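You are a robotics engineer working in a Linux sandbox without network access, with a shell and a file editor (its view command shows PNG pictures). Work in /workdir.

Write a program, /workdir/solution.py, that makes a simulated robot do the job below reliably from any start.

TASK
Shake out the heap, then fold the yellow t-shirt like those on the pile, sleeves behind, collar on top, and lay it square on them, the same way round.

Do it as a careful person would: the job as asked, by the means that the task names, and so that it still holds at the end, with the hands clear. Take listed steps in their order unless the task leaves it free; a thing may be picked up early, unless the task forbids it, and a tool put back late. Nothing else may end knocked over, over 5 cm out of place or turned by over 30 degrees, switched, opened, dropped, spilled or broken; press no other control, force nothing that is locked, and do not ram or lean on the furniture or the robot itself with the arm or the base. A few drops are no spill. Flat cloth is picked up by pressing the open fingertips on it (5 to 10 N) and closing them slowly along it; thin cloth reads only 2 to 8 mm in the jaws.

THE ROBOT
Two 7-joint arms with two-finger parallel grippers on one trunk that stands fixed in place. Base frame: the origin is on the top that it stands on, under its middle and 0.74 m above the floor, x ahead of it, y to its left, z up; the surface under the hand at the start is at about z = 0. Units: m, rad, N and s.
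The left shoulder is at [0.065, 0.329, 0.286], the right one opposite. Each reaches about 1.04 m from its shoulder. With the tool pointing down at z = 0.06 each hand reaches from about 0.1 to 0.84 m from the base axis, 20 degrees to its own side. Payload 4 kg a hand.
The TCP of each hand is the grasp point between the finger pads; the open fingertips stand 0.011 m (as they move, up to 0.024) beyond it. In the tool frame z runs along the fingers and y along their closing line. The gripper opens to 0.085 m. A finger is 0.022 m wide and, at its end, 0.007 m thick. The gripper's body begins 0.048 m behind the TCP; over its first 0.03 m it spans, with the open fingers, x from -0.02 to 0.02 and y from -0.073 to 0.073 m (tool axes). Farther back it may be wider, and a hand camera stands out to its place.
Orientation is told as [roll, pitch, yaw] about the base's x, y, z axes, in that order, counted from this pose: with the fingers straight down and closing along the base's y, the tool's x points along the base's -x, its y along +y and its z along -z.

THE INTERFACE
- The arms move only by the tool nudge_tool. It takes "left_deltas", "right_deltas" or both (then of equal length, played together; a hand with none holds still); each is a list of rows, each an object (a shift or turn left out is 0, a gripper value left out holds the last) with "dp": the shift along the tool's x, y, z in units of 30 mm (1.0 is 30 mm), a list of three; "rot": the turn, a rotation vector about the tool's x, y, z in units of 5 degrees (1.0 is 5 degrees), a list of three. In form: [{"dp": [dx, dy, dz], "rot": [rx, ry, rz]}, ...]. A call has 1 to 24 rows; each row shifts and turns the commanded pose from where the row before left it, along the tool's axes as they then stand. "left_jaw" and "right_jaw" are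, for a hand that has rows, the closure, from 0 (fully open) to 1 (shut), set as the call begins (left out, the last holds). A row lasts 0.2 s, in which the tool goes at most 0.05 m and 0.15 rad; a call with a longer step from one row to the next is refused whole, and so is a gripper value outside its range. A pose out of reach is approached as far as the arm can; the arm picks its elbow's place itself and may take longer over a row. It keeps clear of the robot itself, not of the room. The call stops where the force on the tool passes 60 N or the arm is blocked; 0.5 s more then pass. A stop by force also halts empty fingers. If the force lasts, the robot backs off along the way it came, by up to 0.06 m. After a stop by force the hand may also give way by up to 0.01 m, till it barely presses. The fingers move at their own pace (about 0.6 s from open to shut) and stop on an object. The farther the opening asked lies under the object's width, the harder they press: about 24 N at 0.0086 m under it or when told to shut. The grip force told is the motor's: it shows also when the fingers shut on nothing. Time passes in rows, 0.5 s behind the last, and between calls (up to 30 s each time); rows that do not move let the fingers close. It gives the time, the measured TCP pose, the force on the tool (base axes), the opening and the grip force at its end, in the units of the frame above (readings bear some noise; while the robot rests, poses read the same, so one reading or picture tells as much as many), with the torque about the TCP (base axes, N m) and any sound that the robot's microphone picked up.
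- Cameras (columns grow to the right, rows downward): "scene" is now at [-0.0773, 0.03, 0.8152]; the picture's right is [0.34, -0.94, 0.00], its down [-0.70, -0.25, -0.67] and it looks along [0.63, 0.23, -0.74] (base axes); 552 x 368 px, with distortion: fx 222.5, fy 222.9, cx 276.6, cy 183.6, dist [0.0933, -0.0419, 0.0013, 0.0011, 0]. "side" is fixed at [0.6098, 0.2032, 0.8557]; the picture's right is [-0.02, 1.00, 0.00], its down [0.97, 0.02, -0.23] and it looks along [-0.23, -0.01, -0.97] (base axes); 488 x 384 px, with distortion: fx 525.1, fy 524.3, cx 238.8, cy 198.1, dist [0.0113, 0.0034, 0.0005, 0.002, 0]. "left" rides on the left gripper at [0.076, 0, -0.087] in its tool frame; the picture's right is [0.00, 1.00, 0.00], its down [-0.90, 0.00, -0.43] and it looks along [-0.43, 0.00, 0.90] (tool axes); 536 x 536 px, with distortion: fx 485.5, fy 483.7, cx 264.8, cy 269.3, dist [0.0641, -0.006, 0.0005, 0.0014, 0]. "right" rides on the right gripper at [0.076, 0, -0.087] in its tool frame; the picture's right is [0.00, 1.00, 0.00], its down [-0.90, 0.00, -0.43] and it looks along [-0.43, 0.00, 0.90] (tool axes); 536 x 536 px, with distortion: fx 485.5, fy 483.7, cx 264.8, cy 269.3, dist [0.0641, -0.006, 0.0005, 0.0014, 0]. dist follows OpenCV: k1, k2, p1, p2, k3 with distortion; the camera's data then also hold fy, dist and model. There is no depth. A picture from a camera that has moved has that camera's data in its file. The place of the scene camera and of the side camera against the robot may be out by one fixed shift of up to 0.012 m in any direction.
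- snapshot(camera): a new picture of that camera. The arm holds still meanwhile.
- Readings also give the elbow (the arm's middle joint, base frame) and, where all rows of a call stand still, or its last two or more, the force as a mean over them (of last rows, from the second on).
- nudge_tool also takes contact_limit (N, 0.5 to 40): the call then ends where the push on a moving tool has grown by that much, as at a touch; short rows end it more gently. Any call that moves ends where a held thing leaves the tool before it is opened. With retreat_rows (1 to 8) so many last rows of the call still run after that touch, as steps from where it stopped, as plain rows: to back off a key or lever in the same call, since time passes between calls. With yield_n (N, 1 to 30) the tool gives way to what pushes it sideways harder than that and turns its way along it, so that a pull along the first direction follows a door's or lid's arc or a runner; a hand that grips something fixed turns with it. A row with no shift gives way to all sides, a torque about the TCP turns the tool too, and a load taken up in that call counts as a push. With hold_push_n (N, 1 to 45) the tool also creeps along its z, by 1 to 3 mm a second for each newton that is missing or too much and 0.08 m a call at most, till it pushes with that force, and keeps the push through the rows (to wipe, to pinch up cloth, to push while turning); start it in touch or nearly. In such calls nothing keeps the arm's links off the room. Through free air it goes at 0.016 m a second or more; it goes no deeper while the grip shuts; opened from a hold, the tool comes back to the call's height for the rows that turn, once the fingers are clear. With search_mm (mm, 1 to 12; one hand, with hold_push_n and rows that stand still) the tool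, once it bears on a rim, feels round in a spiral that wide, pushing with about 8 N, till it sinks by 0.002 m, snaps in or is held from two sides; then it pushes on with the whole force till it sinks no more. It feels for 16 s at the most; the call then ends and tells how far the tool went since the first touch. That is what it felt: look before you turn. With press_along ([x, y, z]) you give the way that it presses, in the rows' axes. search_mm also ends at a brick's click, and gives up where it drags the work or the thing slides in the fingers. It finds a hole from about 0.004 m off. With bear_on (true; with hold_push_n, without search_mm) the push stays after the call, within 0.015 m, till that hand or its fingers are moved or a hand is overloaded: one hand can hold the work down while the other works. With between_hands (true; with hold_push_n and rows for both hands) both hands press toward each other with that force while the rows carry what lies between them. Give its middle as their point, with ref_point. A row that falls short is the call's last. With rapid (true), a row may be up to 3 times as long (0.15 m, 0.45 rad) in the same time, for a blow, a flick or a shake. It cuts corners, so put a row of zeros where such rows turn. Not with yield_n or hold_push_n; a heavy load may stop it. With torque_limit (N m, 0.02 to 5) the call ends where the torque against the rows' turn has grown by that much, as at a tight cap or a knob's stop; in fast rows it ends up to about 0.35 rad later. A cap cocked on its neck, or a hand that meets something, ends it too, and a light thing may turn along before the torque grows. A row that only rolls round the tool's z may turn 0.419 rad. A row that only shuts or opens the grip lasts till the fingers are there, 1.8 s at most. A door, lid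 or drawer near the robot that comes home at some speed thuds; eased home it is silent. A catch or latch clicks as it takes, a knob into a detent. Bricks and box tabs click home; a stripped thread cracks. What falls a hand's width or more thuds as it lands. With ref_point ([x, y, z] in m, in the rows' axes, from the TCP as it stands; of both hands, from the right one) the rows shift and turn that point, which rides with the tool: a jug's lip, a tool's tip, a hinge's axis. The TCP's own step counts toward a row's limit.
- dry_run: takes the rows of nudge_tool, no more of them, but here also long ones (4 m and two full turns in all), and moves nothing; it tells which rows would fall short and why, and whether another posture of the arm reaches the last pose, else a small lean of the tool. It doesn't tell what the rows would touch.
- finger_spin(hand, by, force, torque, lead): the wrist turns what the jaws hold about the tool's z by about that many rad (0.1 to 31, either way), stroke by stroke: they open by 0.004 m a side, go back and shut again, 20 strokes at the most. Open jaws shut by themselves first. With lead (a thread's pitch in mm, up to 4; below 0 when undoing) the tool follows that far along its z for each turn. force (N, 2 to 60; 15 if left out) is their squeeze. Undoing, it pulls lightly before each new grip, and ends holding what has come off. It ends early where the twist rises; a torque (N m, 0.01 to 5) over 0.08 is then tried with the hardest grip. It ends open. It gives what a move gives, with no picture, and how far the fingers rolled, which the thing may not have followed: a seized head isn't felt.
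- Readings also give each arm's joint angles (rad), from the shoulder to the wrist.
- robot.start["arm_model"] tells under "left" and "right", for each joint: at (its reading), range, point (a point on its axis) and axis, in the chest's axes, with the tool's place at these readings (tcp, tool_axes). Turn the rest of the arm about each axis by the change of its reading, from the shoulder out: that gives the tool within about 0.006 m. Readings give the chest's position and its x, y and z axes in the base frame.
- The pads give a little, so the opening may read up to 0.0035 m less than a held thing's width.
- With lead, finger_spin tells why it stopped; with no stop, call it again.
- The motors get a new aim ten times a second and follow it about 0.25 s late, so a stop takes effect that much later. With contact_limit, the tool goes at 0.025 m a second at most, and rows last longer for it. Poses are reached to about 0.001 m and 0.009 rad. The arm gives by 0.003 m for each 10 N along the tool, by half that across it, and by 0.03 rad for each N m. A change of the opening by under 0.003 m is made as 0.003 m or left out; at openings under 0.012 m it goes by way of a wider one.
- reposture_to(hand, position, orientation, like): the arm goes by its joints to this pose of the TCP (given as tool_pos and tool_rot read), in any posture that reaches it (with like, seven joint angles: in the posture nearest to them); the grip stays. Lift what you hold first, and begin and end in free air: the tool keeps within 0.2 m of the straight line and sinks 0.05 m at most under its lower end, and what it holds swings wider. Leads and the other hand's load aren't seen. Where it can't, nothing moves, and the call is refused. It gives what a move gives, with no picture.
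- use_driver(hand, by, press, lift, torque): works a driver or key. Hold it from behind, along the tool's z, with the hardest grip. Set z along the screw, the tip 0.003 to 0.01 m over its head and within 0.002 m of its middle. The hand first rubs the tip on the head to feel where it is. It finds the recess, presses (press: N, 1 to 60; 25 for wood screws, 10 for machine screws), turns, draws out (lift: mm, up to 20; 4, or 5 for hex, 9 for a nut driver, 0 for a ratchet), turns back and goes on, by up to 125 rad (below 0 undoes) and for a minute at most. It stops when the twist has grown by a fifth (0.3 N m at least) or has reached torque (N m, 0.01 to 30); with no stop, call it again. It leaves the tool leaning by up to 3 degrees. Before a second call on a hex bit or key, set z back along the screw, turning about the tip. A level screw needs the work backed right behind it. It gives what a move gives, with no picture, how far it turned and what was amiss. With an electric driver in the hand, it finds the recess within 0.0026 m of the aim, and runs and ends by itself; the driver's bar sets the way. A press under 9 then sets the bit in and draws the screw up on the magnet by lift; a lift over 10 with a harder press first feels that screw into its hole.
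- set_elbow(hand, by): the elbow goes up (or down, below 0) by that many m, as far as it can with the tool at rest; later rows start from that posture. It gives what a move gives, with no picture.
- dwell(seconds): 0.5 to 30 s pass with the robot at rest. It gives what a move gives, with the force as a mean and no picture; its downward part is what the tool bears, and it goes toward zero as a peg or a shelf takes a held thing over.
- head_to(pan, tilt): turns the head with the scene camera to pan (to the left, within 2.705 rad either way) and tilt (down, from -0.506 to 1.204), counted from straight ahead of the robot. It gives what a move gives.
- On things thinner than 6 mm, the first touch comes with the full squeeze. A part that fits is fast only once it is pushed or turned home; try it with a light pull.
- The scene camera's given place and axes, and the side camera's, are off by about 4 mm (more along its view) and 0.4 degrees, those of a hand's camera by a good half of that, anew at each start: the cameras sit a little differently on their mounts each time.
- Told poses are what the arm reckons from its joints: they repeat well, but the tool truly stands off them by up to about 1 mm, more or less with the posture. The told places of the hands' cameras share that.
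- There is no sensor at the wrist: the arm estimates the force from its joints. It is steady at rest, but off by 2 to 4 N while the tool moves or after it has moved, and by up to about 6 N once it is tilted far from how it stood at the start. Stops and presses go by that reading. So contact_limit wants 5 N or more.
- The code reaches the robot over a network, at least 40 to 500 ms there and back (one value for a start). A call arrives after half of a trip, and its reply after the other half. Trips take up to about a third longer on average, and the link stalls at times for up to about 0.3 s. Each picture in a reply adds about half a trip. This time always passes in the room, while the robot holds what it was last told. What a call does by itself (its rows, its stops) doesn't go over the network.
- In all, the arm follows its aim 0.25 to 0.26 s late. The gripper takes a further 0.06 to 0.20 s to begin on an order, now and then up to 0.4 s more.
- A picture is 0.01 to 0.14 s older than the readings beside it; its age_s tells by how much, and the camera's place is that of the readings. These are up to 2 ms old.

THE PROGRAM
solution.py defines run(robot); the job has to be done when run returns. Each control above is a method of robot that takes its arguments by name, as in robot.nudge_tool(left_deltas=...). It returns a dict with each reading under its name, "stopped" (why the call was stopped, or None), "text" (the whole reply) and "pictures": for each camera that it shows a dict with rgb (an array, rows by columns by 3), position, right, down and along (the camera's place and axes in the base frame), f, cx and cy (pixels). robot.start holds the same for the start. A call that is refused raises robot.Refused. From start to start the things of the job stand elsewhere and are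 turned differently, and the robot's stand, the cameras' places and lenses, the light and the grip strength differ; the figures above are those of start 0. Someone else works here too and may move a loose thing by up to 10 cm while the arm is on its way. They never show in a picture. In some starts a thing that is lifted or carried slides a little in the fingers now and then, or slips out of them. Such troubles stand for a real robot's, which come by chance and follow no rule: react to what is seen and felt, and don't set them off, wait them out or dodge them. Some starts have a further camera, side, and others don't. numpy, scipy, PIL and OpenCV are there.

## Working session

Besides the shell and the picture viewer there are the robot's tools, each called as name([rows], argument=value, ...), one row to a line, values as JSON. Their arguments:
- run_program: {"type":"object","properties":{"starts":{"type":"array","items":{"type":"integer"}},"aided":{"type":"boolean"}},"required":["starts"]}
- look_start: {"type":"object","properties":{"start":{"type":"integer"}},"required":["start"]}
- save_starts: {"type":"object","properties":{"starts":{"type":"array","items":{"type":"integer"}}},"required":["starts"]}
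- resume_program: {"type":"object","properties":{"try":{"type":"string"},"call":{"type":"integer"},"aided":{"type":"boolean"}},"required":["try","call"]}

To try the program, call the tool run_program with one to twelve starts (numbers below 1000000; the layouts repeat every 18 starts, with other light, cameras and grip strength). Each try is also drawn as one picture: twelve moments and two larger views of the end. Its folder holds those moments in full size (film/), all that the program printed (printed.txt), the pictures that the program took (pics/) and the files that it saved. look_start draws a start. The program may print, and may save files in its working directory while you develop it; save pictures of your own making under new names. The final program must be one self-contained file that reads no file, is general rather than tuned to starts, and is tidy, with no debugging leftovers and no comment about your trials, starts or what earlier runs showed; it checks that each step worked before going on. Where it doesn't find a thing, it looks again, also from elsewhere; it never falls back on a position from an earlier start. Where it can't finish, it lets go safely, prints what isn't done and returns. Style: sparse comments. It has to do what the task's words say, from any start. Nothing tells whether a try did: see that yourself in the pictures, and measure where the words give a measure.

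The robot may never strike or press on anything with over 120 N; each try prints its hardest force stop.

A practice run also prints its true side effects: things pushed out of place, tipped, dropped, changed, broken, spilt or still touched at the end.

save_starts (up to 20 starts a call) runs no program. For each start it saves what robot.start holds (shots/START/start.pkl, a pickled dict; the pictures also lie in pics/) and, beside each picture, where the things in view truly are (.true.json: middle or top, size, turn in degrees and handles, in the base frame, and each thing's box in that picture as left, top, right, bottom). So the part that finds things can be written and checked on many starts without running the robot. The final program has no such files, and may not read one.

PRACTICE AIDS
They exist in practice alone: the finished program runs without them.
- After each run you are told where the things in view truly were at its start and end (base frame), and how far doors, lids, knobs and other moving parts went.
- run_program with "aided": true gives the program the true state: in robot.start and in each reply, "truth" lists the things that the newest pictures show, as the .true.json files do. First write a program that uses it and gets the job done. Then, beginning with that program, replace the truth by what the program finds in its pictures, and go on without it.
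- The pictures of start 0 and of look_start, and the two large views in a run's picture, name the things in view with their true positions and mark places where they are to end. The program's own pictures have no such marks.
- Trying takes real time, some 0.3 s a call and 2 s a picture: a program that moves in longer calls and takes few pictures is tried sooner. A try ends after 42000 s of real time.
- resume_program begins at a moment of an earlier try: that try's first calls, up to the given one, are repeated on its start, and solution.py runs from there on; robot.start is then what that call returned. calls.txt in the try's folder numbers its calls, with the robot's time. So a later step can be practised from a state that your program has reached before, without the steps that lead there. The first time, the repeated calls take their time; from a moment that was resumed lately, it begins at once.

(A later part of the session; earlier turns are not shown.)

View /workdir/dev/v/a.png

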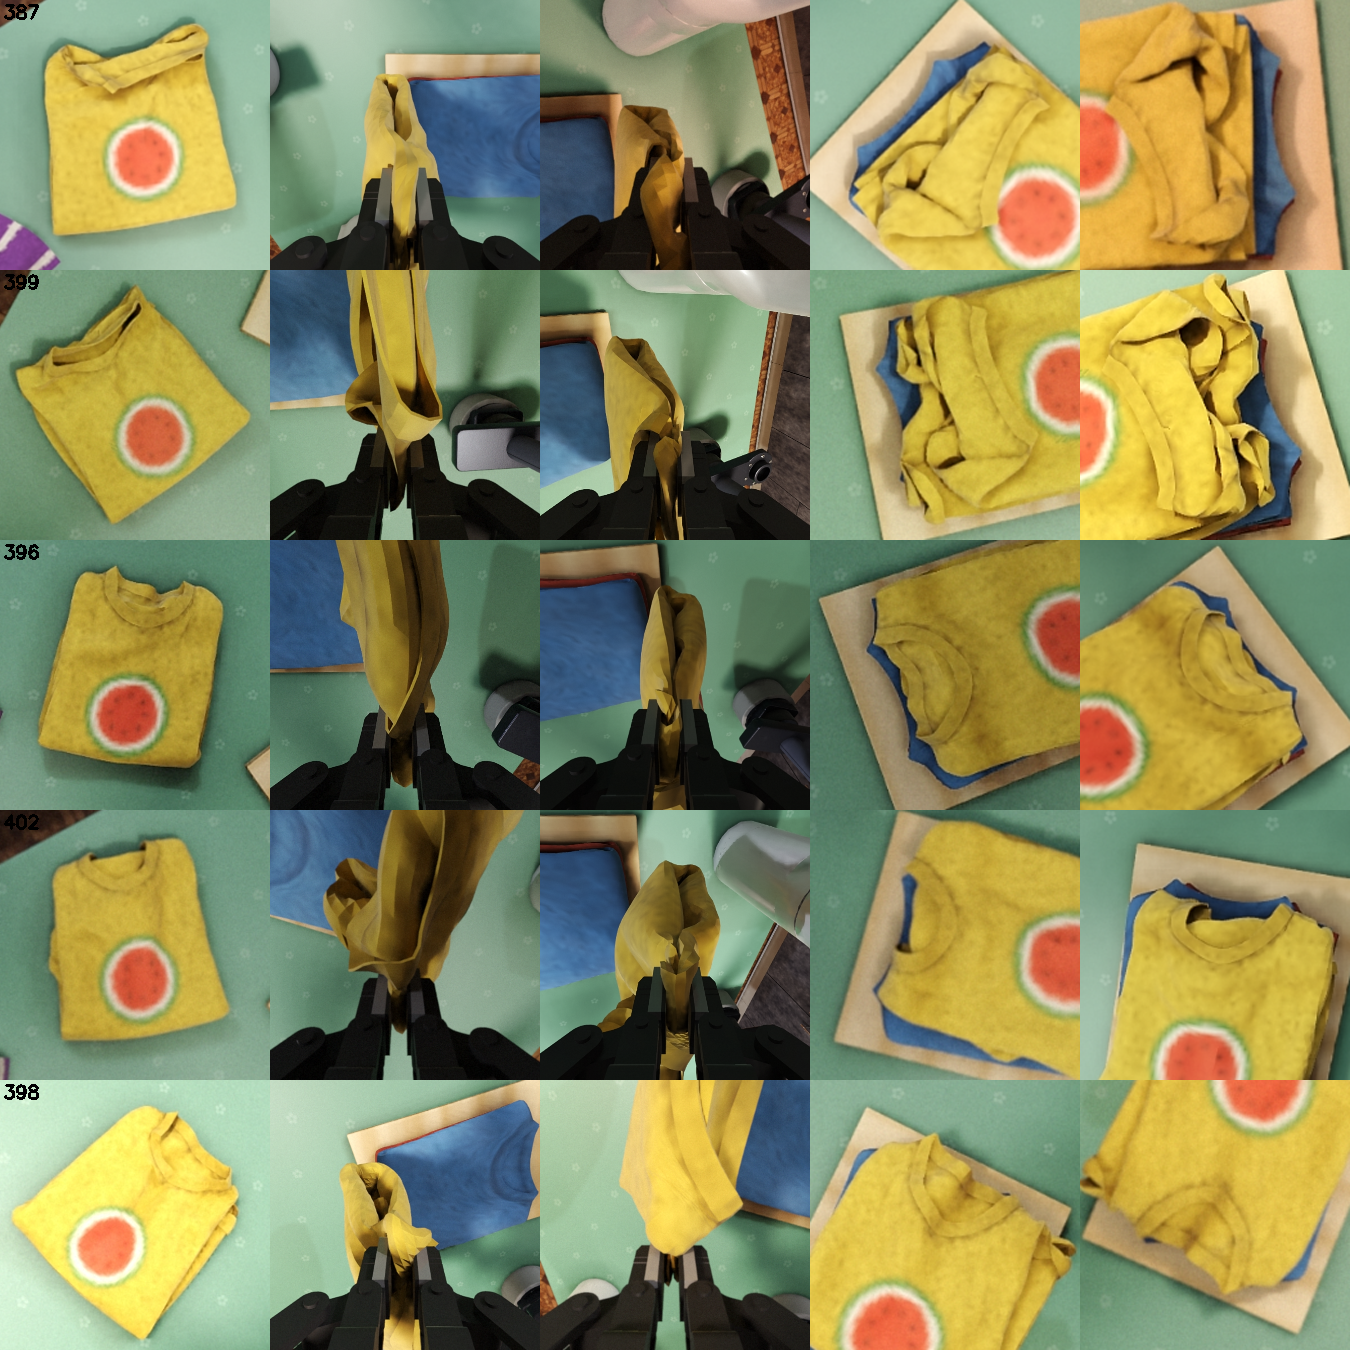

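```bash
cd /workdir/dev; ls; wc -l src/*.py; md5sum ../solution.py; nproc; uptime
```

```text
all.sh
big.py
both.sh
c1.py
c2.py
cf.py
chk.py
cl.py
col.py
cr.py
cr2.py
cr3.py
e.py
e_new.py
ed.py
ends.py
fake.py
fe.py
fl.py
fs.py
fs2.py
geo.py
hd.py
hg.py
hm.py
hp.py
hs.py
kin.py
lay.py
ld.py
lg.py
lib.py
ln.py
load.txt
mf.py
mf2.py
mk.sh
mont.py
mont0.py
mont1.py
o1.py
old
p1.py
p2.py
p3.py
p387.py
p390.py
p390b.py
p4.py
p5.py
p6.py
pw.py
pz.py
r334.py
rd.py
rot.py
rs.py
seq.py
sh2.py
sq.py
src
sv.py
t1.py
t2.py
t3.py
t4.py
t5.py
t6.py
t7.py
t8.py
t9.py
th.py
toy
tr.py
v
v1.py
v2.py
v3.py
v4.py
v5.py
var.py
var.sh
vl.py
wb.pkl
wb.py
world.py
x1.py
x2.py
x3.py
x4.py
x5.py
x6.py
x7.py
  400 src/1_arm.py
  232 src/2_see.py
  153 src/3_shape.py
  107 src/4_plan.py
  505 src/5_job.py
   19 src/6_run.py
   37 src/8_log.py
 1453 total
b720d2bdf9c0372660ff70539be8c66b  ../solution.py
2
 05:20:50 up  4:27,  0 users,  load average: 0.26, 0.12, 0.04
```

```bash
cd /workdir/dev; cat src/1_arm.py src/2_see.py
```

```text
"""Shake out the yellow t-shirt, fold it, and lay it on the pile.

The heap is lifted by two far corners and laid out, lifted again by its hem and laid flat on its
front. Both sides are folded in, the collar end is folded over, and the packet is carried to the pile.
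"""
import contextlib
import math

import cv2
import numpy as np
from scipy.ndimage import map_coordinates
from scipy.optimize import least_squares
from scipy.spatial.transform import Rotation

HANDS = ('left', 'right')
SIDE = {'left': 1.0, 'right': -1.0}
SHOULDER = {h: np.array([0.06, 0.33 * SIDE[h], 0.286]) for h in HANDS}
UPPER, FORE, HAND = 0.421, 0.314, 0.309
TIP = 0.0237                      # TCP to fingertips at small openings
FULL = 0.085
CAMERA = np.array([0.076, 0.0, -0.087])
DOWN = np.diag([-1.0, 1.0, -1.0])
UP = np.array([0.0, 0.0, 1.0])
norm = np.linalg.norm


class Trouble(Exception):
    """A step went wrong in a way that a fresh look may mend."""


class Missed(Trouble):
    """The cloth lies much as it did, and the step can be tried again."""


class Slipped(Trouble):
    """A hand has lost the cloth."""


class OutOfReach(Trouble):
    """An arm can't get to its pose by this way."""


def vec(*a):
    return np.array(a, float)


def unit(v):
    return v / np.maximum(norm(v, axis=-1, keepdims=True), 1e-9)


def heading(a):
    return np.stack([np.cos(a), np.sin(a)], -1)


def bearing(v):
    return np.arctan2(v[..., 1], v[..., 0])


def perp(v):
    return np.stack([-v[..., 1], v[..., 0]], -1)


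def wrap(a):
    return (a + math.pi) % (2 * math.pi) - math.pi


def swing(old, new):
    """The turn between two lines from the right hand to the left that doesn't cross the arms."""
    return wrap(bearing(new) - math.pi / 2) - wrap(bearing(old) - math.pi / 2)


def over(v):
    return np.maximum(v, 0)


def mixes(*choices):
    return [a.ravel() for a in np.meshgrid(*choices)]


# A pose is [x, y, z, yaw, lean x, lean y]; the lean is the way the fingers point, in rad off the vertical.

def tilt(lean):
    v = np.stack([lean[..., 1], -lean[..., 0], 0 * lean[..., 0]], -1)
    return Rotation.from_rotvec(v.reshape(-1, 3)).as_matrix().reshape(v.shape + (3,))


def axes(q):
    c, s = np.cos(q[..., 3]), np.sin(q[..., 3])
    o = 0 * c
    return tilt(q[..., 4:]) @ np.stack([-c, -s, o, -s, c, o, o, o, o - 1], -1).reshape(c.shape + (3, 3))


def to_pose(h, p, R, roll=0.0):
    """The pose at p with axes R whose yaw puts the last joint nearest to roll."""
    lean = unit(R[..., :2, 2]) * np.arccos(np.clip(-R[..., 2:, 2], -1, 1))
    yaw = bearing(-(np.swapaxes(tilt(lean), -1, -2) @ R)[..., 0])
    q = np.concatenate([p, yaw[..., None], lean], -1)
    q[..., 3] += 2 * math.pi * SIDE[h] * np.round((roll_joint(h, q) - roll) / (2 * math.pi))
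    return q


def shifted(q, dz=0.0, dxy=(0.0, 0.0)):
    return q + vec(dxy[0], dxy[1], dz, 0, 0, 0)


def fingertips(q):
    return q[:3] + TIP * axes(q)[:, 2]


def azimuth(h, q):
    d = q[..., :2] - HAND * np.sin(q[..., 4:]) - SHOULDER[h][:2]
    return np.arctan2(d[..., 1], np.maximum(d[..., 0], 0.02))


def roll_joint(h, q):
    return math.pi - SIDE[h] * (q[..., 3] - azimuth(h, q))


def posture(h, q, R):
    """Elbow, wrist, shoulder-to-wrist distance and wrist bend, with the elbow up."""
    wrist = q[..., :3] - HAND * R[..., 2]
    span = norm(wrist - SHOULDER[h], axis=-1, keepdims=True)
    e = (wrist - SHOULDER[h]) / span
    c = np.minimum(span, UPPER + FORE - 1e-3)
    a = np.clip((UPPER ** 2 - FORE ** 2 + c * c) / (2 * c), -UPPER, UPPER)
    elbow = SHOULDER[h] + a * e + np.sqrt(UPPER ** 2 - a * a) * unit(UP - e * e[..., 2:])
    return elbow, wrist, span[..., 0], np.arccos(np.clip((unit(wrist - elbow) * R[..., 2]).sum(-1), -1, 1))


HAND_BALLS = np.array([[0, 0, 0, .022], [0, .035, -.05, .03], [0, -.035, -.05, .03], [.072, .03, -.105, .028],
                       [.072, -.03, -.105, .028], [0, 0, -.1, .048], [0, 0, -.16, .048], [0, 0, -.23, .05]])
RADII = np.r_[HAND_BALLS[:, 3], np.full(7, 0.055)]
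POSTS = np.array([[0, 0, .04], [0, 0, .12], [-.01, 0, .2], [-.04, 0, .3], [-.06, 0, .45], [-.08, 0, .6], [-.06, 0, .78]]
                 + [[.06, y, z] for y in (-.33, .33) for z in (.04, .12, .2, .286)])


def balls(h, q, R=None):
    R = axes(q) if R is None else R
    elbow, wrist, _, _ = posture(h, q, R)
    links = [wrist + (elbow - wrist) * t for t in (0, .25, .5, .75, 1)]
    links += [elbow + (SHOULDER[h] - elbow) * t for t in (.25, .5)]
    return np.concatenate([q[..., None, :3] + HAND_BALLS[:, :3] @ np.swapaxes(R, -1, -2), np.stack(links, -2)], -2)


def gaps(a, b):
    """Distances between two sets of points, along their last two axes."""
    square = (a * a).sum(-1)[..., :, None] + (b * b).sum(-1)[..., None, :] - 2 * a @ np.swapaxes(b, -1, -2)
    return np.sqrt(over(square))


def clearance(left, right):
    return (gaps(balls('left', left), balls('right', right)) - RADII[:, None] - RADII).min((-1, -2))


def roll_cost(roll):
    return (over(np.abs(roll) - 2.65) / 0.25) ** 2


def strain(h, q):
    """Zero for an easy pose; it grows near the arm's limits, an upright upper arm and the robot's posts."""
    R = axes(q)
    elbow, wrist, span, bend = posture(h, q, R)
    radius = norm(wrist[..., :2] - SHOULDER[h][:2], axis=-1)
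    ahead = ((elbow - SHOULDER[h])[..., :2] * unit((wrist - SHOULDER[h])[..., :2])).sum(-1)
    room = (gaps(balls(h, q, R), POSTS) - RADII[:, None] - 0.05).min((-1, -2))
    return ((over(span - 0.70) / 0.02) ** 2 + (over(0.26 - span) / 0.01) ** 2 + (over(bend - 1.65) / 0.2) ** 2
            + roll_cost(roll_joint(h, q)) + (over(0.04 - room) / 0.015) ** 2
            + (over(0.24 - radius) / 0.12) ** 2 + (over(0.08 - ahead) / 0.12) ** 2)


def poses_at(point, yaws, leans, gap=0.0):
    """Poses with the fingertips over the point and their lowest corner at its height."""
    q = np.zeros((len(leans), 6))
    q[:, :3], q[:, 3], q[:, 4:] = point, yaws, leans
    R = axes(q)
    q[:, :3] -= TIP * R[:, :, 2]
    q[:, 2] += 0.011 * np.abs(R[:, 2, 0]) + (gap / 2 + 0.007) * np.abs(R[:, 2, 1])
    return q


LEANS = np.array([(a, b) for a in np.arange(-8, 9) * 0.12 for b in np.arange(-8, 9) * 0.12 if a * a + b * b < 1])


def carry_options(h, point, yaw, lean=(0.0, 0.0), before=None):
    q = poses_at(point, yaw, LEANS + lean)
    most = 1.2 if point[2] > 0.12 else 0.9
    cost = strain(h, q) + 3 * (LEANS ** 2).sum(1) + 20 * over(norm(q[:, 4:], axis=1) - most)
    if before is not None:
        cost += ((q[:, 4:] - before[4:]) ** 2).sum(1)
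    return q, cost


def slide(yaw, inward, gap):
    """How far a hand slides inward before it shuts, so that its inner finger doesn't drag the shirt outward."""
    closing = perp(heading(yaw))
    share = (closing * inward).sum(-1, keepdims=True)
    return closing * share * np.abs(share) * gap / 2


def lean_cost(lean):
    return 5 * lean ** 2 + 20 * lean ** 4


def pinch_guess(h, points, inward):
    """A quick guess at the cost of many pinches, from the sideways lean that the arm's reach asks for."""
    lean = np.arange(-6, 7) * 0.1
    wrists = points[:, None] + (HAND + TIP) * np.sin(lean)[:, None] * perp(inward)[:, None]
    span = norm(wrists - SHOULDER[h][:2], axis=-1)
    cost = lean_cost(lean) + (over(span - 0.72) / 0.035) ** 2 + (over(0.25 - span) / 0.02) ** 2
    return cost.min(1) + (over(0.17 - points[:, 0]) / 0.05) ** 2


def pinch_options(h, xy, inward, slack, later=(), scoop=0.0, gap=0.0, centred=False):
    """Pinches that close on xy along the inward way, give or take slack, with the outer finger a little lower.

    later lists the places that the hand will go to, each with the turn it will have made by then.
    If centred, a turned or leaning hand is shifted so that its fingers' lowest corners straddle the way.
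    """
    base = bearing(inward) - math.pi / 2
    base += round((SIDE[h] * math.pi - base) / math.pi) * math.pi
    half, off, lean, dip = mixes([-1, 0, 1], np.linspace(-slack, slack, 7), np.arange(-7, 8) * 0.09,
                                 np.unique([scoop, scoop / 2]))
    yaws = base + half * math.pi + off
    leans = lean[:, None] * heading(yaws) + dip[:, None] * heading(bearing(inward) + off)
    q = poses_at(vec(*xy, 0), yaws, leans, gap)
    q[:, :2] -= slide(yaws, inward, gap)
    if centred:
        corner = np.interp(lean, [-0.4, -0.12, 0.12, 0.4], [-0.008, 0, 0, 0.008])
        q[:, :2] += np.outer(gap / 2 * np.sin(off), perp(inward)) + corner[:, None] * heading(yaws)
    roll = roll_joint(h, q)
    cost = strain(h, q) + lean_cost(lean) + 2 * off ** 2 + 8 * (scoop - dip) + 0.01 * roll ** 2
    rolls = [roll_joint(h, q * vec(0, 0, 0, 1, 0, 0) + vec(*place, 0, turn, 0, 0)) for place, turn in later]
    return q, cost + over(roll_cost(np.array([roll + 2 * SIDE[h] * off, *rolls])).max(0) - roll_cost(roll))


def look_options(h, target, height, aside):
    """Poses whose camera looks down at the target, preferably from the hand's own side."""
    dx, dy, rise, turn = mixes(np.arange(-5, 4) * 0.07, np.arange(-7, 8) * 0.05, [0.0, -0.08], [-0.6, 0.0, 0.6])
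    offset = np.stack([dx, dy, height + rise], 1)
    along = -unit(offset)
    outward = np.c_[heading(bearing(target - SHOULDER[h][:2]) + turn), 0 * turn]
    upward = unit(outward - (outward * along).sum(1, keepdims=True) * along)
    x, z = unit(0.903 * upward - 0.43 * along), unit(0.903 * along + 0.43 * upward)
    R = np.stack([x, np.cross(z, x), z], -1)
    q = to_pose(h, vec(*target, 0) + offset - R @ CAMERA, R)
    return q, strain(h, q) + 20 * (dx ** 2 + (dy - aside * SIDE[h]) ** 2) - 8 * rise + 0.3 * turn ** 2


def choose(options, room=0.03, keep=40, lift=0.0, before=None):
    """The cheapest poses and their cost; the arms keep clear there, when lifted and on the way from before."""
    def passed(h, q):
        return [q] + ([shifted(q, lift)] if lift else []) + ([(q + before[h]) / 2] if before else [])

    order = {h: np.argsort(cost)[:keep] for h, (_, cost) in options.items()}
    best = {h: options[h][0][order[h][0]] for h in options}
    if len(options) < 2 or clearance(*(np.array(passed(h, best[h])) for h in HANDS)).min() > room:
        return best, sum(cost.min() for _, cost in options.values())
    (ql, cl), (qr, cr) = [(options[h][0][order[h]], options[h][1][order[h]]) for h in HANDS]
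    apart = np.inf
    for left, right in zip(passed('left', ql), passed('right', qr)):
        a, b = balls('left', left), balls('right', right)
        between = gaps(a.reshape(-1, 3), b.reshape(-1, 3)).reshape(len(a), -1, len(b), len(RADII))
        apart = np.minimum(apart, (between - RADII[:, None, None] - RADII).min((1, 3)))
    total = cl[:, None] + cr + (over(room - apart) / 0.012) ** 2
    i, j = np.unravel_index(total.argmin(), total.shape)
    if apart[i, j] < room / 2 and keep < 160:
        return choose(options, room, 160, lift, before)
    return {'left': ql[i], 'right': qr[j]}, total[i, j]


def parked(h):
    return vec(0.38, 0.5 * SIDE[h], 0.3, SIDE[h] * (math.pi + 0.4), 0, 0)


def or_parked(options):
    return {h: options.get(h, (parked(h)[None], np.zeros(1))) for h in HANDS}


class Arms:
    """Both arms, moved through lists of stages; a stage maps each moving hand to a pose."""

    def __init__(self, robot):
        self.robot, self.last, self.aim = robot, {}, {}
        self.settle(robot.start)

    def pose(self, h):
        R = Rotation.from_euler('xyz', self.last[h + '_tool_rot']).as_matrix() @ DOWN
        return to_pose(h, vec(*self.last[h + '_tool_pos']), R, self.last[h + '_joint angles'][6])

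    def settle(self, readings):
        """Takes the aims afresh from readings made at rest."""
        self.last = {**self.last, **readings}
        self.aim = {h: self.pose(h) for h in HANDS}

    def opening(self, h):
        return self.last[h + '_grip_width']

    def rows(self, stages, step, turn):
        now, rows = {h: self.aim[h] for h in stages[0]}, []
        for stage, size in zip(stages, np.broadcast_to(step, len(stages))):
            change = {h: stage[h] - now[h] for h in now}
            n = max(1, *(math.ceil(max(norm(d[:3]) / size, norm(d[3:]) / turn) - 1e-6) for d in change.values()))
            rows += [{h: now[h] + change[h] * (i + 1) / n for h in now} for i in range(n)]
            now = stage
        return rows

    def call(self, rows, jaws=None, **options):
        """One nudge; tells whether it ran to its end."""
        for h in rows[0]:
            q = np.array([self.aim[h]] + [row[h] for row in rows])
            R = axes(q)
            back = np.swapaxes(R[:-1], 1, 2)
            shifts = (back @ np.diff(q[:, :3], axis=0)[..., None])[..., 0] / 0.03
            turns = Rotation.from_matrix(back @ R[1:]).as_rotvec() / math.radians(5)
            options[h + '_deltas'] = [{'dp': s.tolist(), 'rot': t.tolist()} for s, t in zip(shifts, turns)]
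            if jaws and h in jaws:
                options[h + '_jaw'] = 1 - jaws[h] / FULL
        self.last = self.robot.nudge_tool(**options)
        whole = not self.last['stopped'] and 'out of reach' not in self.last['text']
        for h in rows[0]:
            self.aim[h] = rows[-1][h].copy() if whole else self.pose(h)
            if whole and 'hold_push_n' in options:
                self.aim[h][:3] = self.pose(h)[:3] + 0.0003 * options['hold_push_n'] * axes(self.aim[h])[:, 2]
        return whole

    def move(self, stages, step=0.045, jaws=None, rapid=False, holding=False):
        """Plays the stages, passing by rows that are out of reach."""
        turn, options = (0.35, {'rapid': True}) if rapid else (0.135, {})
        rows, misses = self.rows(stages, step, turn), 0
        while rows:
            part = rows[:math.ceil(len(rows) / math.ceil(len(rows) / 24))]
            if self.call(part, jaws, **options):
                rows = rows[len(part):]
                continue
            stopped = self.last['stopped'] or ''
            if stopped and 'left the tool' not in stopped:
                raise Trouble(stopped)
            if stopped and holding:
                raise Slipped('the shirt slipped out of a hand')
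            misses += 1
            off = [sum(norm((row[h] - self.aim[h]) * vec(1, 1, 1, .2, .2, .2)) for h in row) for row in part]
            rest = rows[np.argmin(off) + misses:]
            if not rest and max(norm(rows[-1][h][:3] - self.aim[h][:3]) for h in rows[-1]) < 0.015:
                return
            if misses > 4:
                raise OutOfReach('a pose is out of reach')
            rest = rest or rows[-1:]
            rows = self.rows(rest[:1], max(np.atleast_1d(step)), turn) + rest[1:]

    def travel(self, goal, jaws=None):
        """Takes the empty hands to the goal by a way on which the arms keep clear of each other."""
        now, goal = dict(self.aim), {**self.aim, **goal}
        high = {h: shifted(now[h], over(min(goal[h][2], 0.3) - now[h][2])) for h in HANDS}
        above = {h: shifted(goal[h], over(min(now[h][2], 0.3) - goal[h][2])) for h in HANDS}
        ways = [[goal], [high, above, goal]]
        for a, b in (HANDS, HANDS[::-1]):
            ways += [[{a: goal[a], b: now[b]}, goal], [{a: now[a], b: parked(b)}, {a: goal[a], b: parked(b)}, goal]]
        ways.append([{h: parked(h) for h in HANDS}, goal])
        least = min(0.04, clearance(now['left'], now['right']), clearance(goal['left'], goal['right']))

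        def cost(way):
            rows = self.rows(way, 0.03, 0.15)
            q = {h: np.array([row[h] for row in rows]) for h in HANDS}
            tight = over(least - 0.003 - clearance(q['left'], q['right']).min())
            return len(rows) * 0.02 + (tight / 0.005) ** 2 + sum(strain(h, q[h]).max() for h in HANDS)

        try:
            self.move(min(ways, key=cost), 0.09, jaws, rapid=True)
        except OutOfReach:
            for h in HANDS:
                self.reposture(h, parked(h))
            self.move([goal], 0.09, jaws, rapid=True)

    def reposture(self, h, q):
        """Goes to the pose by the joints, in the plain elbow-up posture that the reach model assumes."""
        R = axes(q)
        elbow, wrist, _, bend = posture(h, q, R)
        upper, fore = unit(elbow - SHOULDER[h]), unit(wrist - elbow)
        like = [-SIDE[h] * azimuth(h, q), math.acos(upper[2]), 0, math.acos(min(upper @ fore, 1)), 0, bend,
                roll_joint(h, q)]
        try:
            self.last = self.robot.reposture_to(hand=h, position=q[:3].tolist(), like=[float(a) for a in like],
                                                orientation=Rotation.from_matrix(R @ DOWN).as_euler('xyz').tolist())
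        except self.robot.Refused:
            return
        self.aim[h] = self.pose(h)

    def wound_up(self, limit):
        return [h for h in HANDS if abs(self.last[h + '_joint angles'][2]) > limit]

    def unwind(self, limit):
        for h in self.wound_up(limit):
            self.reposture(h, self.aim[h])

    def raise_elbows(self):
        """Lifts an elbow that has swung in toward the other arm or the trunk."""
        for h in HANDS:
            elbow, wrist, _, _ = posture(h, self.aim[h], axes(self.aim[h]))
            if SIDE[h] * (elbow - self.last[h + '_elbow'])[:2] @ perp(unit((wrist - SHOULDER[h])[:2])) > 0.045:
                self.last = self.robot.set_elbow(hand=h, by=0.3)


# Pictures are resampled onto a level plane, as maps whose rows run along x and whose columns run along y.

CELL = 0.002
CORNER = vec(-0.1, -0.7)
GRID = CORNER + CELL * np.stack(np.meshgrid(np.arange(560), np.arange(760), indexing='ij'), -1)


def project(picture, points):
    d = points - np.asarray(picture['position'])
    depth = d @ np.asarray(picture['along'])
    x, y = (d @ np.asarray(picture[k]) / np.maximum(depth, 1e-3) for k in ('right', 'down'))
    k1, k2, p1, p2, k3 = picture.get('dist', [0] * 5)
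    r2 = np.minimum(x * x + y * y, 3.0)
    scale = 1 + r2 * (k1 + r2 * (k2 + r2 * k3))
    u = picture['f'] * (x * scale + 2 * p1 * x * y + p2 * (r2 + 2 * x * x)) + picture['cx']
    v = picture.get('fy', picture['f']) * (y * scale + p1 * (r2 + 2 * y * y) + 2 * p2 * x * y) + picture['cy']
    return np.where((r2 < 2.6)[..., None], np.stack([u, v], -1), -100.0), depth


def disc(radius):
    n = 2 * int(round(radius / CELL)) + 1
    return cv2.getStructuringElement(cv2.MORPH_ELLIPSE, (n, n))


def grown(mask, radius):
    return cv2.distanceTransform((~mask).astype(np.uint8), cv2.DIST_L2, 5) * CELL <= radius


def opened(mask, radius):
    return cv2.morphologyEx(mask.astype(np.uint8), cv2.MORPH_OPEN, disc(radius)) > 0


def closed(mask, radius):
    return cv2.morphologyEx(mask.astype(np.uint8), cv2.MORPH_CLOSE, disc(radius)) > 0


def blurred(chart, size):
    return cv2.GaussianBlur(chart, (0, 0), size / CELL)


def blob(mask):
    """The largest patch of the mask, with its holes filled."""
    contours, _ = cv2.findContours(mask.astype(np.uint8), cv2.RETR_EXTERNAL, cv2.CHAIN_APPROX_NONE)
    out = np.zeros(mask.shape, np.uint8)
    if contours:
        cv2.drawContours(out, [max(contours, key=cv2.contourArea)], 0, 1, -1)
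    return out > 0


def outline(mask):
    contours, _ = cv2.findContours(mask.astype(np.uint8), cv2.RETR_EXTERNAL, cv2.CHAIN_APPROX_NONE)
    return CORNER + CELL * max(contours, key=cv2.contourArea)[:, 0, ::-1]


def polygon(points):
    out = np.zeros(GRID.shape[:2], np.uint8)
    cv2.fillPoly(out, [np.int32(np.round((points - CORNER) / CELL))[:, ::-1].copy()], 1)
    return out > 0


def hull(mask):
    return polygon(cv2.convexHull(outline(mask).astype(np.float32))[:, 0])


def sample(chart, points):
    i, j = np.moveaxis(np.int32(np.round((points - CORNER) / CELL)), -1, 0)
    return chart[np.clip(i, 0, chart.shape[0] - 1), np.clip(j, 0, chart.shape[1] - 1)]


def area(mask):
    return mask.sum() * CELL ** 2


class View:
    """One picture, without the parts that the robot hides."""

    def __init__(self, camera, picture, readings):
        self.camera, self.picture, self.maps = camera, picture, {}
        rows, columns = picture['rgb'].shape[:2]
        self.clear = np.zeros((rows, columns), np.uint8)
        self.clear[2:-2, 2:-2] = 1
        if camera in HANDS:
            v, u = (np.mgrid[:rows, :columns] - vec(picture['cy'], picture['cx'])[:, None, None]) / picture['f']
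            between = 0.32 if readings.get(camera + '_grip_width', FULL) > 0.08 else -1
            self.clear[(v > 0.12) & (np.abs(u) > between)] = 0
        parts = [(POSTS[0], POSTS[4], 0.075)]
        for h in HANDS:
            tcp, elbow = vec(*readings[h + '_tool_pos']), vec(*readings[h + '_elbow'])
            R = Rotation.from_euler('xyz', readings[h + '_tool_rot']).as_matrix() @ DOWN
            wrist = tcp - HAND * R[:, 2]
            parts += [(SHOULDER[h] * vec(1, 1, 0), SHOULDER[h], 0.06), (SHOULDER[h], elbow, 0.07), (elbow, wrist, 0.06)]
            if h != camera:
                parts += [(wrist, tcp, 0.075), (tcp + R @ CAMERA, tcp + R @ CAMERA - 0.04 * R[:, 2], 0.06)]
        for a, b, radius in parts:
            for pixel, depth in zip(*project(picture, np.linspace(a, b, 16))):
                if depth > 0.1 and pixel[0] != -100:
                    cv2.circle(self.clear, tuple(int(c) for c in pixel), int(picture['f'] * radius / depth), 0, -1)

    def on(self, z):
        """Hue, saturation and value on the plane at height z, and where they are seen."""
        if z not in self.maps:
            pixels = project(self.picture, np.dstack([GRID, np.full(GRID.shape[:2], z)]))[0].astype(np.float32)
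            rgb = cv2.GaussianBlur(np.ascontiguousarray(self.picture['rgb']), (0, 0), 0.7)
            rgb = cv2.remap(rgb, pixels, None, cv2.INTER_LINEAR).astype(np.float32) / 255
            seen = cv2.remap(self.clear, pixels, None, cv2.INTER_NEAREST) > 0
            self.maps = {z: (*cv2.split(cv2.cvtColor(rgb, cv2.COLOR_RGB2HSV)), seen)}
        return self.maps[z]


def green(hue, sat, val):
    return (hue > 66) & (hue < 178) & (sat > 0.06) & (val > 0.08)


def blue(hue, sat, val):
    """A camera with a warm cast shows the pile pale, and then less saturation will do."""
    bluish = (hue > 190) & (hue < 232) & (val > 0.1)
    sure = bluish & (sat > 0.15) & (val > 0.25)
    full = np.percentile(sat[sure], 80) if sure.sum() > 2000 else 1.0
    return bluish & (sat > min(0.25, 0.5 * full))


def red(hue, sat, val):
    return ((hue < 17) | (hue > 345)) & (sat > 0.5) & (val > 0.35)


def yellow(hue, sat, val):
    """Cloth is told from wood and floor by comparison with the picture's strongest yellow."""
    sure = (hue > 34) & (hue < 60) & (sat > 0.56) & (val > 0.3)
    usual, full = (np.median(hue[sure]), np.percentile(sat[sure], 65)) if sure.sum() > 500 else (45, 0.78)
    return (hue > usual - 12) & (hue < usual + 16) & (sat > 0.76 * full) & (val > 0.1)


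def vote(views, colour, z):
    """The share of the views that see the colour at each place, and where any sees; hand cameras come first."""
    count, total = np.zeros((2,) + GRID.shape[:2], np.float32)
    for view in views:
        *hsv, seen = view.on(z)
        weight = seen * (1.0 if view.camera in HANDS else 0.01)
        count += weight * colour(*hsv)
        total += weight
    return count / np.maximum(total, 1e-6), total > 0


def find_table(views):
    """Where the table's top is."""
    bare = opened(vote(views, green, 0.0)[0] > 0.4, 0.008)
    if area(bare) < 0.1:
        raise Trouble('the table is not in sight')
    return hull(closed(bare, 0.02))


class Cloth:
    """The yellow shirt's shape as seen from above."""

    def __init__(self, views, within, z=0.003):
        self.views, self.z = views, z
        share, seen = vote(views, yellow, z)
        mask = opened(blurred(share * within, 0.002) > 0.55, 0.002)
        if area(blob(mask)) < 0.012:
            raise Trouble('the yellow t-shirt is not in sight')
        motif = opened(vote(views, red, z)[0] > 0.4, 0.004) & hull(blob(mask))
        self.mask = blob(closed(mask | grown(motif, 0.008), 0.004) if motif.any() else mask)
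        self.area = area(self.mask)
        self.motif = area(motif & self.mask)
        self.outline = outline(self.mask)
        self.middle = GRID[self.mask].mean(0)
        self.whole = area(grown(self.mask, 0.006) & ~seen) < 0.0004

    def covers(self, points):
        return sample(self.mask, points)

    def edge(self, start, way, length):
        """The last point of the cloth on a ray, or None."""
        points = start + np.arange(0, length, 0.001)[:, None] * way
        inside = np.flatnonzero(self.covers(points))
        return points[inside[-1]] if len(inside) else None

    def tip(self, near, way, radius):
        """The point of the outline about a place that lies farthest along a way."""
        points = self.outline[norm(self.outline - near, axis=1) < radius]
        return points[np.argmax(points @ way)] if len(points) else near


def box(points, way):
    """Middle, length along the way and width of the points' bounding box."""
    along, across = points @ way, points @ perp(way)
    middle = (along.max() + along.min()) / 2 * way + (across.max() + across.min()) / 2 * perp(way)
    return middle, np.ptp(along), np.ptp(across)


def long_axis(points):
    angles = np.arange(0, math.pi, 0.005)
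    a, b = np.ptp(points @ heading(angles).T, axis=0), np.ptp(points @ perp(heading(angles)).T, axis=0)
    return heading(angles[np.argmin(np.where(a >= b, a * b, np.inf))])


class Pile:
    """The top shirt of the pile: its height, middle, size and the way that its collar points."""

    def __init__(self, views, top=None):
        if top is None:
            heights = np.arange(0.02, 0.091, 0.01)
            blur = [self.blur(views, z) for z in heights]
            i = int(np.clip(np.argmin(blur), 1, len(heights) - 2))
            bend = blur[i - 1] + blur[i + 1] - 2 * blur[i]
            top = heights[i] + 0.005 * np.clip((blur[i - 1] - blur[i + 1]) / max(bend, 1e-9), -1, 1) + 0.008
        self.top = top
        self.mask = blob(opened(vote(views, blue, top - 0.008)[0] > 0.4, 0.004))
        if not 0.02 < area(self.mask) < 0.08:
            raise Trouble('the pile is not in sight')
        points = outline(self.mask)
        way = long_axis(points)
        self.middle, self.length, self.width = box(points, way)
        ends = [self.notch(points, way * s) for s in (1, -1)]
        self.way = way if ends[0] > ends[1] else -way

    @staticmethod
    def blur(views, z):
        share = vote(views, blue, z)[0]
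        return area((share > 0.2) & (share < 0.8) & grown(blob(share > 0.8), 0.03))

    def notch(self, points, way):
        """How far an end falls short of a straight edge; a collar has a dip and sloping shoulders."""
        along, across = (points - self.middle) @ way, (points - self.middle) @ perp(way)
        end = (along > 0.25 * self.length) & (np.abs(across) < 0.4 * self.width)
        return self.length / 2 - along[end].mean()

    def corners(self, margin):
        a, b = self.way * (self.length / 2 + margin), perp(self.way) * (self.width / 2 + margin)
        return self.middle + np.array([a + b, a - b, -a - b, -a + b])
```

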